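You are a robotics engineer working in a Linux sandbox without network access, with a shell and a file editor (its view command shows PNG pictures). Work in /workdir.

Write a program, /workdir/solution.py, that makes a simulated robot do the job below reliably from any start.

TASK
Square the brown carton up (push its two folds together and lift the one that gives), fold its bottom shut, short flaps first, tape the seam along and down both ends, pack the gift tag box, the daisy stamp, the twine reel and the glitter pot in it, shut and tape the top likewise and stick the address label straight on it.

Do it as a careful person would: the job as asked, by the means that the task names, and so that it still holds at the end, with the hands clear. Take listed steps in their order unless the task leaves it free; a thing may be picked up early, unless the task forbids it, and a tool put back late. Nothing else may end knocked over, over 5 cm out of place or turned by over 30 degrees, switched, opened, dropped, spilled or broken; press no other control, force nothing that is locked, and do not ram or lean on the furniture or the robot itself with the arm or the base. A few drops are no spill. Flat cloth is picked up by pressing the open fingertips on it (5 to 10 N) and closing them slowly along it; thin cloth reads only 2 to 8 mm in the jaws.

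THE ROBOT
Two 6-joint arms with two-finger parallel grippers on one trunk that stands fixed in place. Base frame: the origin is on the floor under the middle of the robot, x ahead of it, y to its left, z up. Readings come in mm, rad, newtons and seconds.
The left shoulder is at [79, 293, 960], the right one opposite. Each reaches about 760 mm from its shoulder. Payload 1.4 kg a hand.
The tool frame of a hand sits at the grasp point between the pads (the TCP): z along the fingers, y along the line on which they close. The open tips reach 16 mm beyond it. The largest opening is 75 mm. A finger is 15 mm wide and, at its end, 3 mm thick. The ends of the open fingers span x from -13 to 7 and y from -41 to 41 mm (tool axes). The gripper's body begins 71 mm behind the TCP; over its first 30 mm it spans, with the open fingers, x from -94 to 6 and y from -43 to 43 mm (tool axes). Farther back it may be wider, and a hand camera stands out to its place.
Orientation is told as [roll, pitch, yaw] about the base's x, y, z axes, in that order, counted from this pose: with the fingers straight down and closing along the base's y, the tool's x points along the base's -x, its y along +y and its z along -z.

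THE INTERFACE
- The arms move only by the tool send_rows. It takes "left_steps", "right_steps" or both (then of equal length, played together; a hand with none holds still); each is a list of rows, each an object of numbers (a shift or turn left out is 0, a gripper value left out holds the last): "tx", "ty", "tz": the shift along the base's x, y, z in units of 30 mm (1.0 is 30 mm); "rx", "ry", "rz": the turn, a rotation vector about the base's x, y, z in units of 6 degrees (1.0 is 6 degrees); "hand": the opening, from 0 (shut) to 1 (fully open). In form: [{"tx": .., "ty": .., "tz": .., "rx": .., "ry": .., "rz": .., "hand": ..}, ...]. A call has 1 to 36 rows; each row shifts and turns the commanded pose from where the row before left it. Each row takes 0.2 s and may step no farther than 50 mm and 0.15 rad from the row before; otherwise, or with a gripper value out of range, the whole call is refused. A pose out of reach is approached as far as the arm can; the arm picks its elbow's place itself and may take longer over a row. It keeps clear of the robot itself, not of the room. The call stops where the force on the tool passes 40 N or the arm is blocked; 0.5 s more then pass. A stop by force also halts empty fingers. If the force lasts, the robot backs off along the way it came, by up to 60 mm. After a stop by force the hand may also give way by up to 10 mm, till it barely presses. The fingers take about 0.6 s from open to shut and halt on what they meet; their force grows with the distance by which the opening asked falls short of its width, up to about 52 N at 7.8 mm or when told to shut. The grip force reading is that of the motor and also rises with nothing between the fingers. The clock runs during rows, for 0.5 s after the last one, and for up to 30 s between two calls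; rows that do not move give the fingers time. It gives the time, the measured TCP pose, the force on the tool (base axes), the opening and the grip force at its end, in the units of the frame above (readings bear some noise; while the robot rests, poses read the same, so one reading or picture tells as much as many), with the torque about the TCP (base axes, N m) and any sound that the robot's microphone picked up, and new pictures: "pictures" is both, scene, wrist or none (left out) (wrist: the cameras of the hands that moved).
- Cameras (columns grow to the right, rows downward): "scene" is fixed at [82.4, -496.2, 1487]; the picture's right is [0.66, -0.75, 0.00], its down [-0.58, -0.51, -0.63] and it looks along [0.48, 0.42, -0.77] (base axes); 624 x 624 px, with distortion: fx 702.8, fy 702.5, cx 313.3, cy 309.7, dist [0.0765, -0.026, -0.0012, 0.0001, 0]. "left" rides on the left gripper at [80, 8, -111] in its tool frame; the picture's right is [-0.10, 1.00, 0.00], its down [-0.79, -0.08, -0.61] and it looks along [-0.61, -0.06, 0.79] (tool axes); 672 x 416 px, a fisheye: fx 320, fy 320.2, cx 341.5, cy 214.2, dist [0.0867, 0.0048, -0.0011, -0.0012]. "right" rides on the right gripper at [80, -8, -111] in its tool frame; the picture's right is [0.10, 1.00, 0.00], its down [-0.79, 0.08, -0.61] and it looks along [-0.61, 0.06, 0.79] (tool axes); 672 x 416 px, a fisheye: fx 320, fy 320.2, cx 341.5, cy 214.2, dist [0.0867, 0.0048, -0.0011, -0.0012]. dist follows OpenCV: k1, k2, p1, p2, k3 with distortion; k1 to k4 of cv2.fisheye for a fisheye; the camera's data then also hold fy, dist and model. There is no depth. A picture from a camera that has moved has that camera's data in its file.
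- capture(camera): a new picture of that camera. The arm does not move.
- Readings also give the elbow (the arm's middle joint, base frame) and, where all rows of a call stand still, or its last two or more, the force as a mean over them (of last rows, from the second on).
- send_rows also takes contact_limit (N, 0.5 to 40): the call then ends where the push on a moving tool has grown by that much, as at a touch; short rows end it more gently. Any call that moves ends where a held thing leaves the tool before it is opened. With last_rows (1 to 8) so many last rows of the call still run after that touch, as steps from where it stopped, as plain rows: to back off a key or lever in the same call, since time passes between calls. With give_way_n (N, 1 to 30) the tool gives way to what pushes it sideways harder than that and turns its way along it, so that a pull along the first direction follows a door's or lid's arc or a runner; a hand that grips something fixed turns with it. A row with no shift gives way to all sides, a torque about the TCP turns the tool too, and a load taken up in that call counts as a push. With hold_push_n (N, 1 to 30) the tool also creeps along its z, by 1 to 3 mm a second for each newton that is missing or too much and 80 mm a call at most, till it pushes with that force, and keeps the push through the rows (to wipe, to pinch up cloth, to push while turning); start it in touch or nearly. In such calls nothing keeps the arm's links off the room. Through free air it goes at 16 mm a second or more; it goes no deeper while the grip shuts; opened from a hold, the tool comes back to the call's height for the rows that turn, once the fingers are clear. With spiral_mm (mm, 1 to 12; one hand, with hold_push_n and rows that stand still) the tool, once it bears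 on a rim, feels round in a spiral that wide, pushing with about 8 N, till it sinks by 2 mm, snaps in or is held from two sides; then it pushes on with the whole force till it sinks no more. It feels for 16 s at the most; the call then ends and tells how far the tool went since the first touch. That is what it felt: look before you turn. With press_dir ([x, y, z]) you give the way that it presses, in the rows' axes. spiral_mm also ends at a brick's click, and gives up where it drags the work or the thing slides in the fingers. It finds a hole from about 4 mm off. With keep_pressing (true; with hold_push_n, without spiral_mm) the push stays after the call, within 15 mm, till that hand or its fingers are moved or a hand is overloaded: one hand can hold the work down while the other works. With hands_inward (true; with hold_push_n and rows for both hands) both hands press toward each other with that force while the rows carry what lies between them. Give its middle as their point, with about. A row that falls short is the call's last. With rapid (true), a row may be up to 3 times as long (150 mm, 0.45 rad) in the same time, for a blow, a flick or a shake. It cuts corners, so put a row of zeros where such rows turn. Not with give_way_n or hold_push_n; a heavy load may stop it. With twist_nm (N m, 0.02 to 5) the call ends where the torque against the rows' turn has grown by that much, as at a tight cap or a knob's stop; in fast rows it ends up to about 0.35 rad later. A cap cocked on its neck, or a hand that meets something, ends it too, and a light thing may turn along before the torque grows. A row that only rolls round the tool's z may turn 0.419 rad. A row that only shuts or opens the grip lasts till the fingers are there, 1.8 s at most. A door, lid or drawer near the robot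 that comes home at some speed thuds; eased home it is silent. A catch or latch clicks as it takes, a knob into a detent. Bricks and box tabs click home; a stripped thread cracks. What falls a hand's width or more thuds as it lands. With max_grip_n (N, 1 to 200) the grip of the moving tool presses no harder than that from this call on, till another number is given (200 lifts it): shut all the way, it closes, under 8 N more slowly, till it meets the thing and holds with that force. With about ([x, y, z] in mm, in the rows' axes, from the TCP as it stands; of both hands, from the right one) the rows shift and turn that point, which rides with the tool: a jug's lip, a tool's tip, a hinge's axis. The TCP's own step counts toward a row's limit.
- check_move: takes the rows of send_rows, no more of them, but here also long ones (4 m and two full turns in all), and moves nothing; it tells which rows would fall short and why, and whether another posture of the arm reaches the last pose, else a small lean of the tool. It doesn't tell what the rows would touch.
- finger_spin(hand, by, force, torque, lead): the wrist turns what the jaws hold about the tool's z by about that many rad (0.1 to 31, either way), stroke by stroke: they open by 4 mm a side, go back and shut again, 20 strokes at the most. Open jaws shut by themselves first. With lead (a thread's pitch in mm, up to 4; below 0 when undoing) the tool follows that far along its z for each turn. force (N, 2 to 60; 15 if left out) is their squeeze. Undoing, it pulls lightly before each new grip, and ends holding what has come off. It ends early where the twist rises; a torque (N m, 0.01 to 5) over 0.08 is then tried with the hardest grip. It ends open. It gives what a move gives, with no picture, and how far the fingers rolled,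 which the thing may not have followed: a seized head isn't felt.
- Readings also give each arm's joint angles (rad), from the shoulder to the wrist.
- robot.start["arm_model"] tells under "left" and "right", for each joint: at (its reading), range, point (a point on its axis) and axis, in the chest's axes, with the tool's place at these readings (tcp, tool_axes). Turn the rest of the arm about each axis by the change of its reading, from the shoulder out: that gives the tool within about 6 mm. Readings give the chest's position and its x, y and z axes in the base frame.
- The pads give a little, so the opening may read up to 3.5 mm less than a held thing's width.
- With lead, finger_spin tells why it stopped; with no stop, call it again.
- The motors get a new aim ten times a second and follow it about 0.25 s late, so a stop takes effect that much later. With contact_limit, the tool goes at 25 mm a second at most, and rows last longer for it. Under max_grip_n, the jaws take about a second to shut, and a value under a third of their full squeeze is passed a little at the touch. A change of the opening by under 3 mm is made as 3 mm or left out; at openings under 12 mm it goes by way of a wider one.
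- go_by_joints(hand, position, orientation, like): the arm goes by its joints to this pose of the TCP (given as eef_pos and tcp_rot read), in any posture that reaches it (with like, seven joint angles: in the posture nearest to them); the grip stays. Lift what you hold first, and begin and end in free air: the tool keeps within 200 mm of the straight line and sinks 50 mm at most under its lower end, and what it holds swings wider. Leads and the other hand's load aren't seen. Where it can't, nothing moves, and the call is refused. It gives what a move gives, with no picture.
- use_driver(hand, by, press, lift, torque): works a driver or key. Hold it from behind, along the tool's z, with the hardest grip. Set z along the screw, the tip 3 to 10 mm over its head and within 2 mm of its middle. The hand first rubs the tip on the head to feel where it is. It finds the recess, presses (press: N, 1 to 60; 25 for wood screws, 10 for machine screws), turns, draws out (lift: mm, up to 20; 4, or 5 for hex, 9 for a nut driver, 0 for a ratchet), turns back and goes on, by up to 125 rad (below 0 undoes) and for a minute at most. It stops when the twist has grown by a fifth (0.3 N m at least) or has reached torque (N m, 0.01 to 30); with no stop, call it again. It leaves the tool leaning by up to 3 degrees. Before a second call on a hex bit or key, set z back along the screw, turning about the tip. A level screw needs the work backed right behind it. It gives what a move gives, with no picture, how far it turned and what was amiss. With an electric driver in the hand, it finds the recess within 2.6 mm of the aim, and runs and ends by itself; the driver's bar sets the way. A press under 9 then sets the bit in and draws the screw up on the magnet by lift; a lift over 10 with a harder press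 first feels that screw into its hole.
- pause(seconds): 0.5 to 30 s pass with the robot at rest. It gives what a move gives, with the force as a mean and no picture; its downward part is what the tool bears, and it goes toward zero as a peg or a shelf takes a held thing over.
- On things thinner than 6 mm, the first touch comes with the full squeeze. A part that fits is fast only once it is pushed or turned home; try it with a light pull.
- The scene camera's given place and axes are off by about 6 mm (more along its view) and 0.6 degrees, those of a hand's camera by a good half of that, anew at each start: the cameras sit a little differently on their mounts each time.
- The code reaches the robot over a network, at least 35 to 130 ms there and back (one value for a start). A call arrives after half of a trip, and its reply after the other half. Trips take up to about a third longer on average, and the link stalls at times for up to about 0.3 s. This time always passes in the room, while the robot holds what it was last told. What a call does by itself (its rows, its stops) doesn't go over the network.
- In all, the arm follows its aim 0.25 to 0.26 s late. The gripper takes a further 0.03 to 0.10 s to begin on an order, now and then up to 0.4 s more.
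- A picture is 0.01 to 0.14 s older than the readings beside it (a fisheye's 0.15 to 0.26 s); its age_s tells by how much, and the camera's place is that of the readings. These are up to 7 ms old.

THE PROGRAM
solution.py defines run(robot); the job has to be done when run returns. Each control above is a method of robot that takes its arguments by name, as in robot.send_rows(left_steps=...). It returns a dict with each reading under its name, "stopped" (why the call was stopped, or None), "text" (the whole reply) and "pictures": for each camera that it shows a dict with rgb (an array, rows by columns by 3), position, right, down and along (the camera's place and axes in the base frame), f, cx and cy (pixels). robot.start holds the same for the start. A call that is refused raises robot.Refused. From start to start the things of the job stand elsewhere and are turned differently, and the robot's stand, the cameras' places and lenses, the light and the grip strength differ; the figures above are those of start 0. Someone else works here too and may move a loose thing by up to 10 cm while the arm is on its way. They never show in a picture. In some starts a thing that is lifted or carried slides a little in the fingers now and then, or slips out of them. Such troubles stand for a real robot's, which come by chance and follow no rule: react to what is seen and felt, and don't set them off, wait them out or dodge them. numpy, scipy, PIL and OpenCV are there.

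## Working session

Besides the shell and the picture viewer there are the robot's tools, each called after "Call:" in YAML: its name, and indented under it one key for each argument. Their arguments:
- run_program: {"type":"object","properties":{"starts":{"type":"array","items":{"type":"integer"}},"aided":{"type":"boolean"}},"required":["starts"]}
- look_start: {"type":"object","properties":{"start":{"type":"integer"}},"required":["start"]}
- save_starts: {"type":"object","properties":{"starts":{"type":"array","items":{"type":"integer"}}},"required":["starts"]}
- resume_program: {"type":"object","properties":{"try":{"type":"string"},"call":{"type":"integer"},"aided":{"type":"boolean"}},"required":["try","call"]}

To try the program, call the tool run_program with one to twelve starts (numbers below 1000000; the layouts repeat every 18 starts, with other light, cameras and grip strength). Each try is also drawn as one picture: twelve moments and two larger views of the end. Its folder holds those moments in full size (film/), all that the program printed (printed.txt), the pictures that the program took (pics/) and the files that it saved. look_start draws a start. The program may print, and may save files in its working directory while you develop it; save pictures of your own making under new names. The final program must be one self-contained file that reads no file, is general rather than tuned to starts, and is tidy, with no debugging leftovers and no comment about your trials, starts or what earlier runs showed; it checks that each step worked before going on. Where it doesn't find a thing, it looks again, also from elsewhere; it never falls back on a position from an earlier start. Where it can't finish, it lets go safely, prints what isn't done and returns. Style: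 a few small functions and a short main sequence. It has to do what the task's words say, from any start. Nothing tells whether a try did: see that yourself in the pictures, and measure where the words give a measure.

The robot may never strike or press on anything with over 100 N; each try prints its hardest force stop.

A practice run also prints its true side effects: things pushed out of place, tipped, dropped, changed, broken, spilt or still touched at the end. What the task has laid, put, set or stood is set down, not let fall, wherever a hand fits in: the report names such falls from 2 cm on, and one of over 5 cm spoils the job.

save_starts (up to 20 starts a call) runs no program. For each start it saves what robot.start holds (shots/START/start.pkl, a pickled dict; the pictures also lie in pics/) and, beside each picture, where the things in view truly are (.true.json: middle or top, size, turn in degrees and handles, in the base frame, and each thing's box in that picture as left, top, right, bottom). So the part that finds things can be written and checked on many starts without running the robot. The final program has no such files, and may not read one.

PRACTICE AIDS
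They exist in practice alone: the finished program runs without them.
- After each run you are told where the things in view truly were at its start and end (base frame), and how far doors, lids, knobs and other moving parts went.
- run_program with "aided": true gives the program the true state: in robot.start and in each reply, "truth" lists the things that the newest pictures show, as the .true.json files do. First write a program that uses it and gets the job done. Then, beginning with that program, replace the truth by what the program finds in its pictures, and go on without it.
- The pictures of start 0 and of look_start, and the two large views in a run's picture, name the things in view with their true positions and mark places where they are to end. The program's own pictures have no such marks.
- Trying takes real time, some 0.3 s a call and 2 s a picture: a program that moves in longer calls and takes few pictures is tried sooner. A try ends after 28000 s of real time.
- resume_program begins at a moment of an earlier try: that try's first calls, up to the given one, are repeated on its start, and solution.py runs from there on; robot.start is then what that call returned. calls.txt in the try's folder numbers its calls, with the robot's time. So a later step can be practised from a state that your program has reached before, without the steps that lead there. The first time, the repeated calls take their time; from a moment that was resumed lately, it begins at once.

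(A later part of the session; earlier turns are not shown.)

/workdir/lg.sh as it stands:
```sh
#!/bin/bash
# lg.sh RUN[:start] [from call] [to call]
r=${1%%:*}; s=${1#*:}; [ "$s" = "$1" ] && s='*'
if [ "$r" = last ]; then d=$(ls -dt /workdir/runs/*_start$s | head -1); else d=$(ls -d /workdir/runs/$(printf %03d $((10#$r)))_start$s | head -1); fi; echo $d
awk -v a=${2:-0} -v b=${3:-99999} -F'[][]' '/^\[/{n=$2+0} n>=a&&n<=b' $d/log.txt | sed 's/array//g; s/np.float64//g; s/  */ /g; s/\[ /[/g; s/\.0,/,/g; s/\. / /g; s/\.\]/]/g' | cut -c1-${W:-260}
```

View /workdir/v/a.png

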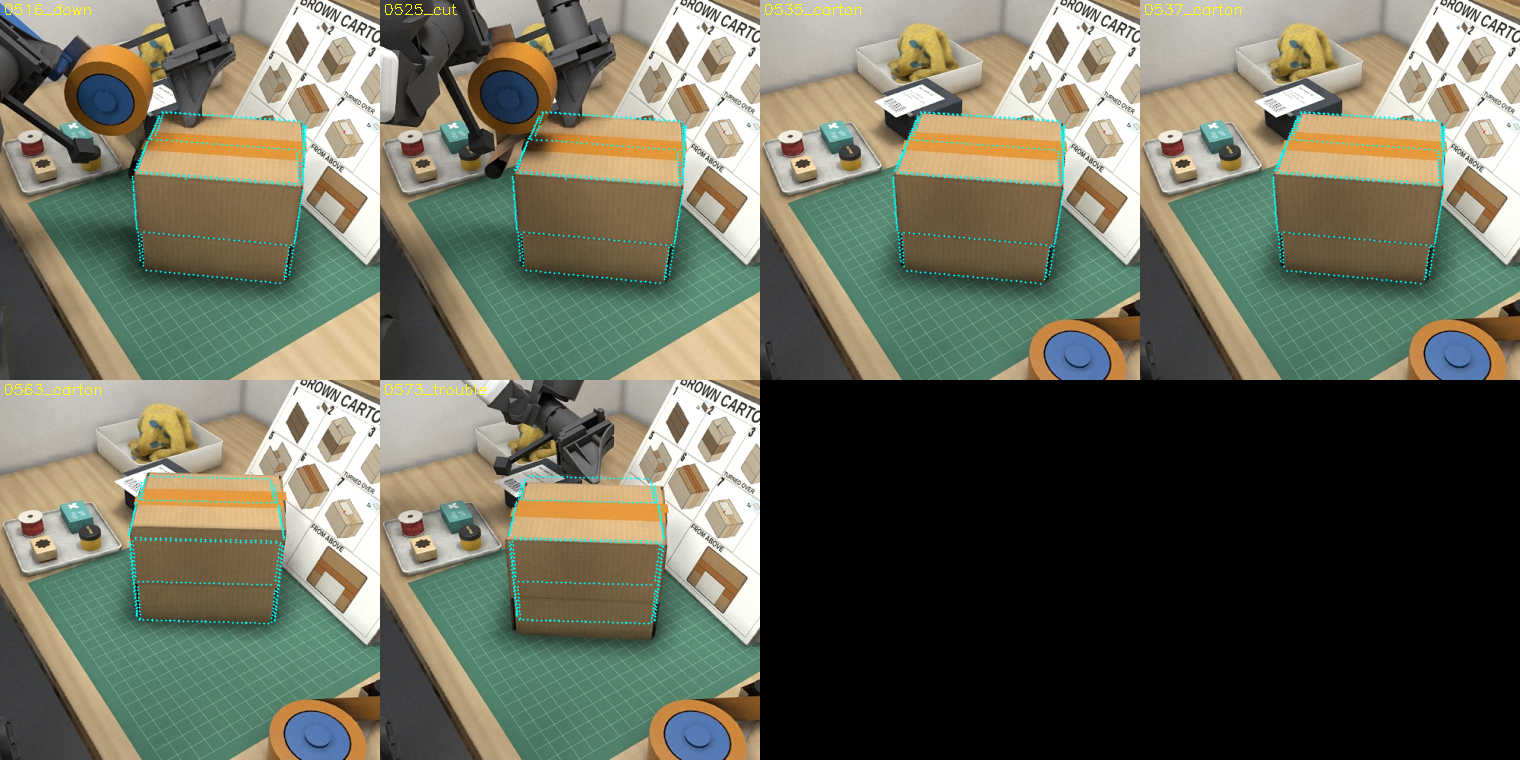

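```bash
cd /workdir; for s in 18 21 26 28 35; do echo == $s; awk '/===== turn the carton over/{p=1} /stand_up/{p=0} p' runs/101_start$s/log.txt | grep -v "fit\|plan\|CHECKP\|approach\|=====\|rehear" | sed 's/[a-z][bwt]-\?[0-9]\+ //g; s/\[ */[/g; s/  */ /g' | cut -c1-150; done
```

```text
== 18
[397] located [453.6 -111.6 867. ] shear -2.1 moved [0. 0.] err [7.4 10.4 1. ] -0.7 tilt 90 flaps [90. 90. 90. 90.] 
[406] [395. -182. 866.] -38.0 90 r [-0.8 0.9 -0.7] [2.2 2.7 0. ] l [4.3 4.4 -1.2] [-2.2 -2.7 0. ]
[408] [399. -185. 866.] -36.0 83 r [0.9 -0.4 -2.4] [2.1 2.8 0.2] l [3.7 1.9 5.1] [-1.9 -3. -0.3]
[409] [408. -185. 862.] -34.0 74 r [-0.5 -0.5 -4.2] [2. 2.8 0.5] l [2.5 1.3 3.5] [-1.6 -3. -0.7]
[410] [414. -186. 856.] -32.0 66 r [0.6 -0.2 -4.7] [1.8 2.8 0.5] l [-0.6 1.8 0.4] [-1.3 -3. -1.2]
[411] [424. -183. 841.] -30.0 53 r [0. 0.4 -1.6] [1.7 2.8 0.4] l [1.2 3.1 -2.3] [-1.2 -2.6 -1.7]
[412] [430. -180. 827.] -26.0 44 r [0. -0.5 1.1] [1.5 2.6 0.7] l [4.7 2.2 -0.4] [-0.9 -2.1 -2.2]
[413] [441. -175. 809.] -22.0 33 r [-2.1 0.4 0.3] [1.2 2.1 1.1] l [2.9 1.6 -1.3] [-0.3 -1.8 -2.7]
[414] [445. -163. 790.] -23.0 24 r [-0.7 -0.1 -2.1] [0.7 1.6 1.5] l [2.9 1.3 -2.4] [0.2 -1.3 -3. ]
[415] [448. -154. 774.] -24.0 17 76.0 [3.1 -2.2 0.4] [2.5 2.4 3.6]
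[416] [455. -137. 756.] -25.0 7 82.0 [2.8 -2.4 4.8] [4.1 3.1 5.7]
[417] [454. -142. 756.] -25.0 7 87.0 [-0.3 -2.3 -7.3] [0.1 -0. 5.1]
[418] [456. -144. 742.] -25.0 0 90.0 [1.6 0.7 -0.3] [0.9 1.5 2.4]
[419] [456. -144. 742.] -25.0 0 90.0 [-0.6 0. 2.3] [2.2 0.9 2.3]
[422] located [464.4 -135.4 818.5] shear 2.1 moved [12. 0.1] err [5.8 9.8 -0.2] 0.1 tilt 0 flaps [0. 0. 0. 0.] 
== 21
[437] located [452. -121.1 867. ] shear 0.1 moved [0. 0.] err [-3.1 2.6 1. ] -0.9 tilt 90 flaps [90. 90. 90. 90.] 
[449] [401. -183. 867.] -41.0 90 r [-0.3 0.5 -1.6] [2.4 2.6 0. ] l [5.8 4.5 1.1] [-2.4 -2.6 0. ]
[451] [410. -186. 866.] -39.0 88 r [-0.1 -0.1 -3.6] [2.3 2.7 -0. ] l [4.4 1.3 8.2] [-2.2 -2.8 -0.1]
[452] [420. -187. 866.] -37.0 84 r [1. 0.3 -7.2] [2.1 2.7 0.1] l [1.2 -0.2 6.6] [-1.9 -2.9 -0.4]
[453] [429. -188. 864.] -35.0 77 r [2.5 1.3 -6.9] [2.1 2.9 -0.3] l [-3.2 -1. 5.7] [-1.7 -2.8 -0.6]
[454] [444. -182. 843.] -32.0 53 r [0.5 0.6 2.7] [2.2 3.1 -0.9] l [3.7 5.6 -0.8] [-1.8 -2.5 -0.8]
[455] [462. -176. 826.] -25.0 41 r [-3.8 0.4 2.9] [1.8 2.6 -0.2] l [7.7 5.6 -1.7] [-1.4 -2.1 -1.5]
[456] [475. -168. 808.] -23.0 33 r [-2.8 -0.7 0.6] [1. 2. 0.5] l [4.7 3.7 -1. ] [-0.6 -1.7 -2. ]
[457] [477. -156. 789.] -26.0 23 r [1.3 -1.2 -0.9] [0.4 1.2 1. ] l [2. 2.4 -0.8] [-0.1 -1. -2.4]
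[458] [480. -149. 774.] -26.0 17 76.0 [0.7 -0.7 1.5] [3. 2.7 3. ]
[459] [486. -132. 755.] -26.0 8 82.0 [0.1 -2.7 4.9] [6.4 3.9 5.3]
[460] [486. -136. 756.] -27.0 7 87.0 [-2.6 -1.4 -7.1] [1.7 0.8 4.3]
[461] [487. -136. 742.] -27.0 0 90.0 [0.6 0. 1.6] [1.5 1.5 4.7]
[462] [487. -135. 742.] -27.0 0 90.0 [-0.5 1.7 5.9] [3.5 2.2 1.4]
[465] located [485.3 -135.4 818.5] shear 0.9 moved [12.6 1.5] err [-2.8 0.1 -0.2] -0.4 tilt 0 flaps [0. 0. 0. 0.] 
== 26
[416] located [454.9 -124.4 867. ] shear 0.1 moved [0. 0.] err [-1. 12.9 1. ] -0.6 tilt 90 flaps [90. 90. 90. 90.] lw89
[427] [400. -191. 866.] -45.0 90 r [-1.1 -0.6 -0.9] [2.5 2.5 0. ] l [3.7 4.5 -2. ] [-2.5 -2.5 0. ]
[429] [404. -196. 866.] -42.0 85 r [0.2 -3.7 -2.8] [2.5 2.4 0.2] l [3.4 0.6 3.1] [-2.1 -2.8 -0.4]
[430] [412. -204. 864.] -40.0 79 r [-0.1 -3.2 -5.5] [2.5 2.3 0.5] l [-0.3 -0.2 2.4] [-1.7 -3. -0.9]
[431] [417. -209. 858.] -38.0 68 r [0.3 -1.6 -2.9] [2.5 2.3 0.5] l [-1.4 0.9 2.2] [-1.6 -2.8 -1.3]
[432] [429. -212. 840.] -36.0 52 r [-1.5 -0.9 2.2] [2.3 2.2 0.7] l [4.2 4.4 -1.7] [-1.5 -2.5 -1.7]
[433] [441. -213. 826.] -32.0 42 r [-2.8 -0.8 0.6] [1.8 1.6 1.5] l [4.4 2.7 0.2] [-1. -2.1 -2.3]
[434] [451. -213. 809.] -30.0 33 r [-2.6 0.8 -2.6] [1.1 1.1 2.1] l [3.7 2.5 -1.7] [-0.4 -1.8 -2.8]
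[435] [456. -201. 787.] -31.0 22 r [-0.7 -0.3 -1.3] [0.7 0.8 2.3] l [-0.8 -1.6 2.1] [0.1 -1.3 -3.1]
[436] [459. -190. 772.] -31.0 15 76.0 [0.9 -3.7 3. ] [3. -0.9 3.9]
[437] [466. -177. 756.] -32.0 8 82.0 [1.4 -4.1 4.5] [5.3 0.8 4.9]
[438] [466. -179. 757.] -33.0 7 87.0 [-2.3 -3.6 -7.8] [0.5 -2.8 3.6]
[439] [465. -184. 742.] -33.0 1 90.0 [1.5 -1.4 -0.7] [1.9 -3. 4.1]
[440] [464. -185. 742.] -33.0 0 90.0 [-0.1 0.2 -0. ] [1.5 -1.6 2.4]
[443] located [464.7 -173.8 818.5] shear 1.5 moved [13.7 2.9] err [-1.1 12.3 -0.2] 0.3 tilt 0 flaps [0. 0. 0. 0.] 
== 28
[440] located [401.2 -115.1 867. ] shear -1.5 moved [0.1 0. ] err [-2.1 -2.1 1. ] -0.7 tilt 90 flaps [90. 90. 90. 90.] 
[449] [356. -177. 866.] -34.0 90 r [-0.2 0.4 -1. ] [2. 2.9 0. ] l [6.1 4.1 -2.8] [-2. -2.9 0. ]
[450] [353. -178. 866.] -33.0 87 r [0.3 -1.3 -1.5] [1.8 2.9 0.5] l [5.3 -0.2 7.4] [-1.4 -3.2 -1. ]
[451] [354. -181. 865.] -31.0 81 r [-0.4 -0.3 -3.1] [1.7 2.9 0.9] l [0.7 -0.5 5.9] [-1. -3.3 -1.3]
[452] [356. -182. 860.] -28.0 71 r [-0. -1.4 -0.3] [1.5 2.8 1. ] l [-0.9 0. 2.3] [-0.9 -3.2 -1.5]
[453] [359. -181. 847.] -26.0 58 r [-0.1 -0.1 -0.7] [1.3 2.5 1.6] l [-0.2 1.4 -1.4] [-0.8 -3. -1.9]
[454] [362. -179. 833.] -24.0 48 r [-0.9 0.3 -0.8] [1. 2.2 1.9] l [-0.4 2.5 -2.7] [-0.6 -2.5 -2.4]
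[455] [364. -171. 814.] -21.0 37 r [-0.4 -0.8 -1.2] [0.7 1.9 2.2] l [0.4 2.5 -4.1] [-0.4 -1.9 -2.9]
[456] [369. -160. 794.] -20.0 27 r [-2.2 -0.1 -4.3] [0.5 1.4 2.5] l [1.1 1.6 -6.5] [-0.2 -1. -3.3]
[457] [370. -146. 776.] -21.0 19 76.0 [2.1 -1.9 -1.7] [0.3 -0.3 1. ]
[458] [377. -127. 755.] -22.0 8 82.0 [2.8 -4.4 4.8] [1.2 2.3 5.9]
[459] [376. -133. 755.] -22.0 8 87.0 [2.3 -3.4 -5.6] [-1.7 -0.3 4.9]
[460] [376. -131. 742.] -22.0 0 90.0 [2.9 -2.9 0.9] [-2.3 -0.5 0.2]
[461] [376. -131. 742.] -23.0 0 90.0 [0.4 0.3 1.6] [0. -1.2 -0.3]
[464] located [375.7 -133.4 818.4] shear 2.8 moved [8.7 3. ] err [-3.8 -1. -0.2] 0.3 tilt 0 flaps [0. 0. 0. 0.] 
== 35
[414] located [457.4 -140. 867. ] shear -1.0 moved [0.1 0. ] err [-11.1 2.1 1. ] -0.2 tilt 90 flaps [90. 90. 90. 90.] lw88
[426] [415. -201. 866.] -41.0 90 r [-0.7 1.1 -2.1] [2.3 2.6 0. ] l [3.9 2.1 0.7] [-2.3 -2.6 0. ]
[428] [415. -206. 866.] -40.0 85 r [0.6 -0.9 -3.8] [2.3 2.7 -0.1] l [2.6 -1.2 5.8] [-2. -2.9 -0.2]
[429] [417. -209. 865.] -40.0 81 r [2.6 -1.9 -6.2] [2.2 2.7 -0. ] l [-3. -0.8 3.3] [-1.7 -3. -0.6]
[430] [420. -213. 856.] -38.0 66 r [2.9 -0.6 1. ] [2.4 2.6 -0.3] l [-0.1 1.8 -0.1] [-1.9 -2.7 -0.9]
[431] [430. -214. 840.] -36.0 51 r [0.9 -0.2 4.2] [2.2 2.2 0.2] l [3.6 4.4 -3. ] [-1.7 -2.4 -1.4]
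[432] [441. -216. 824.] -31.0 40 r [-3.3 2.2 2.9] [1.8 1.6 1.1] l [6.6 2.7 -1.9] [-1.2 -1.9 -2. ]
[433] [448. -214. 806.] -29.0 31 r [-1.8 2.2 1.3] [1.1 1.1 1.7] l [4.5 1. 0.2] [-0.4 -1.7 -2.5]
[434] [454. -202. 786.] -31.0 22 r [-2.7 1.6 0. ] [0.6 0.7 1.9] l [-2. -1.6 -0.1] [0.3 -1.4 -2.8]
[435] [456. -192. 772.] -32.0 15 76.0 [-0.2 -3.8 1.1] [3.3 1.7 5.2]
[436] [465. -177. 755.] -33.0 7 82.0 [0.4 -6.4 2.5] [5.6 3.6 3.6]
[437] [467. -177. 757.] -35.0 6 87.0 [-7.8 -6.7 -9.2] [-0.2 -2.6 3.4]
[438] [466. -185. 742.] -36.0 0 90.0 [-0.6 -1.1 -2.2] [1.4 0.2 3.1]
[439] [466. -184. 742.] -36.0 0 90.0 [-1. 0.1 3.2] [1.6 0.9 3. ]
[442] located [456.1 -183.2 818.5] shear 1.2 moved [13. 5.7] err [-11.2 1.7 -0.2] -0.3 tilt 0 flaps [0. 0. 0. 0.] 
```

```bash
cd /workdir; W=200 ./lg.sh 101:33 415 486 | grep -v "CHECKP\|approach\|plan\|fit" | sed 's/np.int64//g; s/lb90 //; s/bb90 //; s/fb90 //; s/rb90 //' | tail -34; cd dev; python3 sheet.py 101:33 440-486 2>&1 | tail -3
```

```text
/workdir/runs/101_start33
[415] [402 -193 866] -41.0 90 lw89 r [-1.9 -0 -0.9] [0 0 0]
[417] [402 -193 866] -41.0 90 lw89 r [0.2 -0.4 0.9] [-0.5 -0.5 -0 ]
[420] [402 -193 866] -41.0 90 lw89 r [-4.2 6.3 1 ] [-0.7 0.8 -2.6]
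[423] [402 -193 866] -41.0 90 lw89 r [-7.4 10.4 0.7] [-1.4 2 -8.6]
[423] [402 -193 866] -41.0 90 lw89 roller [-2.9 -107.4 63.3] th 254 F [4.9 -3.7 2.1] rip rip rip rip
[424] [402 -193 866] -41.0 90 lw89 corner
[429] [298 -125 859] -47.0 82 lw89 r [66.8 4.1 67.6] [-0.2 0.1 -8 ]
[432] [250 -126 828] -50.0 67 r [59.6 19.6 67.8] [-0.3 0.4 -7.6]
[435] [255 -118 831] -46.0 68 lw89 r [35.4 36.2 55.6] [-0.5 1.1 -7.6]
[438] [264 -99 838] -32.0 75 ft-2 lw89 r [13.4 38.3 37.8] [-1.1 1.5 -8.4]
[438] [264 -99 838] -32.0 75 ft-2 lw89 roller [-37.6 64.6 26.2] th 231 F [3.3 -4.4 -1.2] rip rip rip rip snap
[439] [264 -99 838] -32.0 75 ft-2 lw89 along
[446] [270 -82 842] -21.0 80 rt5 ft-3 r [4.8 25.2 25.1] [-1.5 1.7 -6.6]
[449] [274 -67 844] -12.0 85 rt4 r [3.6 -6.2 3.8] [-1.8 -0.2 0.6]
[452] [274 -67 844] -12.0 85 rt4 r [-3.4 -3.1 -9.5] [-1.9 -0.6 1.2]
[455] [273 -67 844] -11.0 85 rt4 r [-11.1 4.7 -16.9] [-2.6 0.1 -2.1]
[455] [273 -67 844] -11.0 85 rt4 roller [3.8 113.1 55.9] th 223 F [4.5 -1.2 3.3] rip rip rip rip snap
[458] [273 -67 844] -11.0 85 rt6 r [-13.7 32.1 -5.9] [1.9 -2.4 -0.1] l [16.7 -44.1 87.1] [-1.4 1.2 -15.6]
[461] [274 -64 845] -9.0 86 rt6 ft-2 r [-15.9 28.1 -17.2] [2.6 -2 -1.7] l [17.2 -44.4 87.4] [-1.4 1.2 -15.6]
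[461] [274 -64 845] -9.0 86 rt6 ft-2 roller [-10.5 89.9 22.2] th 219 F [0.6 -0.2 0 ] rip rip rip rip snap
[462] [274 -64 845] -9.0 86 rt6 ft-2 down
[465] [275 -56 845] -4.0 88 rt5 ft-2 r [-15.5 24.7 -6.7] [1.6 -1.2 -0.5] l [18.3 -45.8 87.7] [-1.2 1 -15.8]
[468] [275 -51 846] -1.0 90 rt5 r [-16.7 9.8 -10.8] [-0 -0.1 -0.6] l [19.2 -45.6 88.2] [-0.7 0.6 -16.2]
[468] [275 -51 846] -1.0 90 rt5 roller [3.7 101.5 15.8] th 252 F [1.1 -0.7 -5.5] 
[468] sounds 
[471] [276 -44 846] 4.0 92 rt4 bt2 r [-26.7 15.4 -18.3] [-2.6 1.3 -0.7] l [17.2 -45.6 90.5] [0 0 -16.9]
[471] [276 -44 846] 4.0 92 rt4 bt2 roller [6.2 120.3 33.3] th 251 F [3.7 -2.8 -4.3] 
[472] [276 -44 846] 4.0 92 rt4 bt2 cut
[484] TROUBLE the carton is not to be seen as it should stand persist/tape_end/locate/expect
[485] [290 -28 856] 12.0 96 bb89 fb89 lw87 trouble
/workdir/runs/101_start33 3
```

View /workdir/v/a.png

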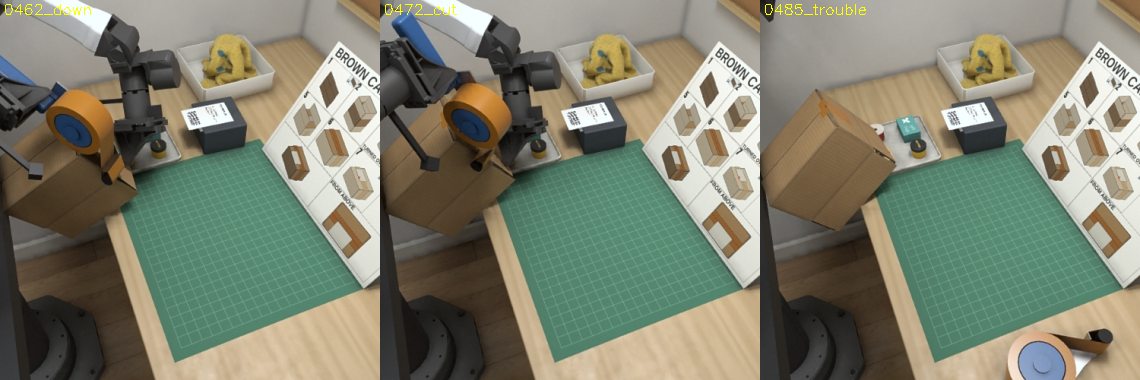

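```bash
cd /workdir; for s in 18 21 26 28 30 33 35; do echo == $s; grep -h "roller" runs/101_start$s/log.txt | sed 's/.*roller//; s/\[ */[/g; s/  */ /g; s/rip//g; s/F .*\]//; s/[ ,]*$//' | tr '\n' ';' | cut -c1-520; echo; done;  W=200 ./lg.sh 101:33 385 424 | grep -v "CHECKP\|approach\|plan\|fit" | sed 's/np.int64//g; s/lb90 //; s/bb90 //; s/fb90 //; s/rb90 //'; cd dev;  python3 sheet.py 101:33 390-440 2>&1 | tail -3
```

```text
== 18
 [-0.9 -122.9 36.3] th 264; [-1.3 -98.1 63.4] th 255; [-1.8 78.2 64.7] th 232; [-3. 124.3 34.7] th 225; [0.5 118.3 7.8] th 223; [3.8 127.9 10.9] th 256  snap; [-1.5 149.1 14.8] th 254  snap; [1. -122.4 40.9] th 263  snap; [-2.1 -98.5 63.1] th 255  snap; [-2.7 78.8 64.9] th 232  :; [-2.4 123.3 37.3] th 226  :; [-3.5 116.9 6.3] th 223  :; [2. 125.4 10.6] th 255  snap; [-0.2 149.3 18.1] th 254  snap;

== 21
 [-0.8 -122.9 39.5] th 263; [-2.7 -96.5 62.4] th 256; [-2.8 77.7 63.7] th 232; [-2.8 123.6 36.6] th 225; [-4.4 116.2 5.5] th 223; [1.7 124.8 9.4] th 254  snap; [-3.7 151.7 15.5] th 255  snap; [-2.1 -123. 38. ] th 263  snap; [-1.9 -96. 63.9] th 256  snap; [-1.3 76.6 64.8] th 232; [-2.9 124. 36. ] th 225; [1. 118.5 8.1] th 223; [4.5 126.8 10.7] th 254  snap; [0.7 148.5 16.9] th 254  snap;

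== 26
 [-0.9 -120.7 37.9] th 264; [0.1 -97.4 65.8] th 255; [2.2 78.1 67.4] th 232; [-2.6 125. 36.4] th 226; [-0.6 118. 5.6] th 223; [4.4 127.8 11.7] th 255  snap; [-2.5 147.9 13.6] th 254  snap; [0.5 -120.2 40.2] th 264  snap; [-0.2 -97. 64.9] th 255  snap; [-0.4 78.7 66.1] th 232; [-2.5 123.5 36. ] th 225; [-0. 118.6 7.8] th 223; [4.2 128.5 11.2] th 255  snap; [-0.9 149.9 17.3] th 254  snap;

== 28
 [-0.2 -121.4 36.9] th 264; [-2.1 -93.9 61.4] th 257; [-2.1 81.3 59.9] th 233  :; [-1.1 123.9 38.6] th 225  :; [-4. 116.8 4. ] th 223  :; [1.7 126.3 10. ] th 255  snap; [-0.1 151.5 16.9] th 255  snap;

== 30
 [0.6 -121.6 38.9] th 264; [0.4 -100.8 65.1] th 256; [0.2 79.8 67.4] th 233; [-0.6 123.4 39.7] th 226; [0.6 120.8 8.5] th 225; [6.2 127.7 13.1] th 255  snap; [-2.9 150. 15. ] th 255  snap;

== 33
 [0.9 -122.9 40.5] th 264; [-2.9 -107.4 63.3] th 254; [-37.6 64.6 26.2] th 231      snap; [3.8 113.1 55.9] th 223      snap; [-10.5 89.9 22.2] th 219      snap; [3.7 101.5 15.8] th 252; [6.2 120.3 33.3] th 251;

== 35
 [-1.5 -122.4 38.3] th 264; [-1.4 -96.6 64.7] th 256; [-3.4 80.6 63. ] th 233; [-0.6 124.2 39.1] th 225; [-3. 118.8 2.1] th 224; [2.2 125.3 10.4] th 255  snap; [-0.4 149.3 16.6] th 255  snap; [0.9 -121.4 40.4] th 264  snap; [-1.1 -97.4 64.1] th 256  snap; [-2.1 80.4 64.1] th 233; [2.7 126. 41.9] th 226; [-3.9 117.4 5.7] th 223; [1.9 127.3 9.6] th 255  snap; [-2.6 150.4 17.7] th 254  snap;

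/workdir/runs/101_start33
[385] gun width 22.0 0.12081137777198424
[397] [402 -195 866] -41.0 90 lb88 fb52 bb53 lw89 r [-2 -0.8 -1.7] [-0.3 -0.4 -0.2] l [-0.7 0.1 -0.2] [0 0 0]
[398] [402 -195 866] -41.0 90 lb88 fb52 bb53 lw89 r [-0.5 -2.2 -1.1] [-5.7 4 -0.2] l [-1.4 0.1 0.7] [5.3 -4.6 0 ]
[401] [403 -195 868] -41.0 90 lb88 fb52 bb52 lw89 r [2 1.1 3.1] [-5.9 3.9 0.5] l [-1.3 -0.1 1.2] [5.3 -4.6 0 ]
[402] [403 -195 866] -41.0 90 lb88 fb52 bb52 lw89 r [-2.4 0.9 -1.5] [-0.5 -0.5 0.7] l [-0.7 1.2 0.9] [0 0 0]
[402] [403 -195 866] -41.0 90 lb88 fb52 bb52 lw89 roller [0.9 -122.9 40.5] th 264 F [-0.6 -0.7 -7.3] rip rip rip
[403] [403 -195 866] -41.0 90 lb88 fb52 bb52 lw89 wall
[405] located [458.3 -127 867 ] shear 0.2 moved [0.5 0.3] err [4.7 10.3 1 ] -0.5 tilt 90 flaps [105 87 54 54] lb88 fb52 bb52 rb88 lw89
[411] [403 -194 866] -41.0 90 lb88 fb54 bb55 rb88 lw89 l [1.6 -1.5 6 ] [0.1 0.2 -0.4]
[412] [402 -195 866] -41.0 90 lb89 fb77 bb76 rb89 lw89 l [0.2 0.4 3.3] [0 -0 -5]
[413] [402 -193 866] -41.0 90 lw89 l [2.1 -0.2 0.1] [0 0 -7]
[414] [402 -193 866] -41.0 90 lw89 l [3.2 1.3 0.1] [0 0 -11]
[415] [402 -193 866] -41.0 90 lw89 r [-1.9 -0 -0.9] [0 0 0]
[417] [402 -193 866] -41.0 90 lw89 r [0.2 -0.4 0.9] [-0.5 -0.5 -0 ]
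[420] [402 -193 866] -41.0 90 lw89 r [-4.2 6.3 1 ] [-0.7 0.8 -2.6]
[423] [402 -193 866] -41.0 90 lw89 r [-7.4 10.4 0.7] [-1.4 2 -8.6]
[423] [402 -193 866] -41.0 90 lw89 roller [-2.9 -107.4 63.3] th 254 F [4.9 -3.7 2.1] rip rip rip rip
[424] [402 -193 866] -41.0 90 lw89 corner
/workdir/runs/101_start33 4
```

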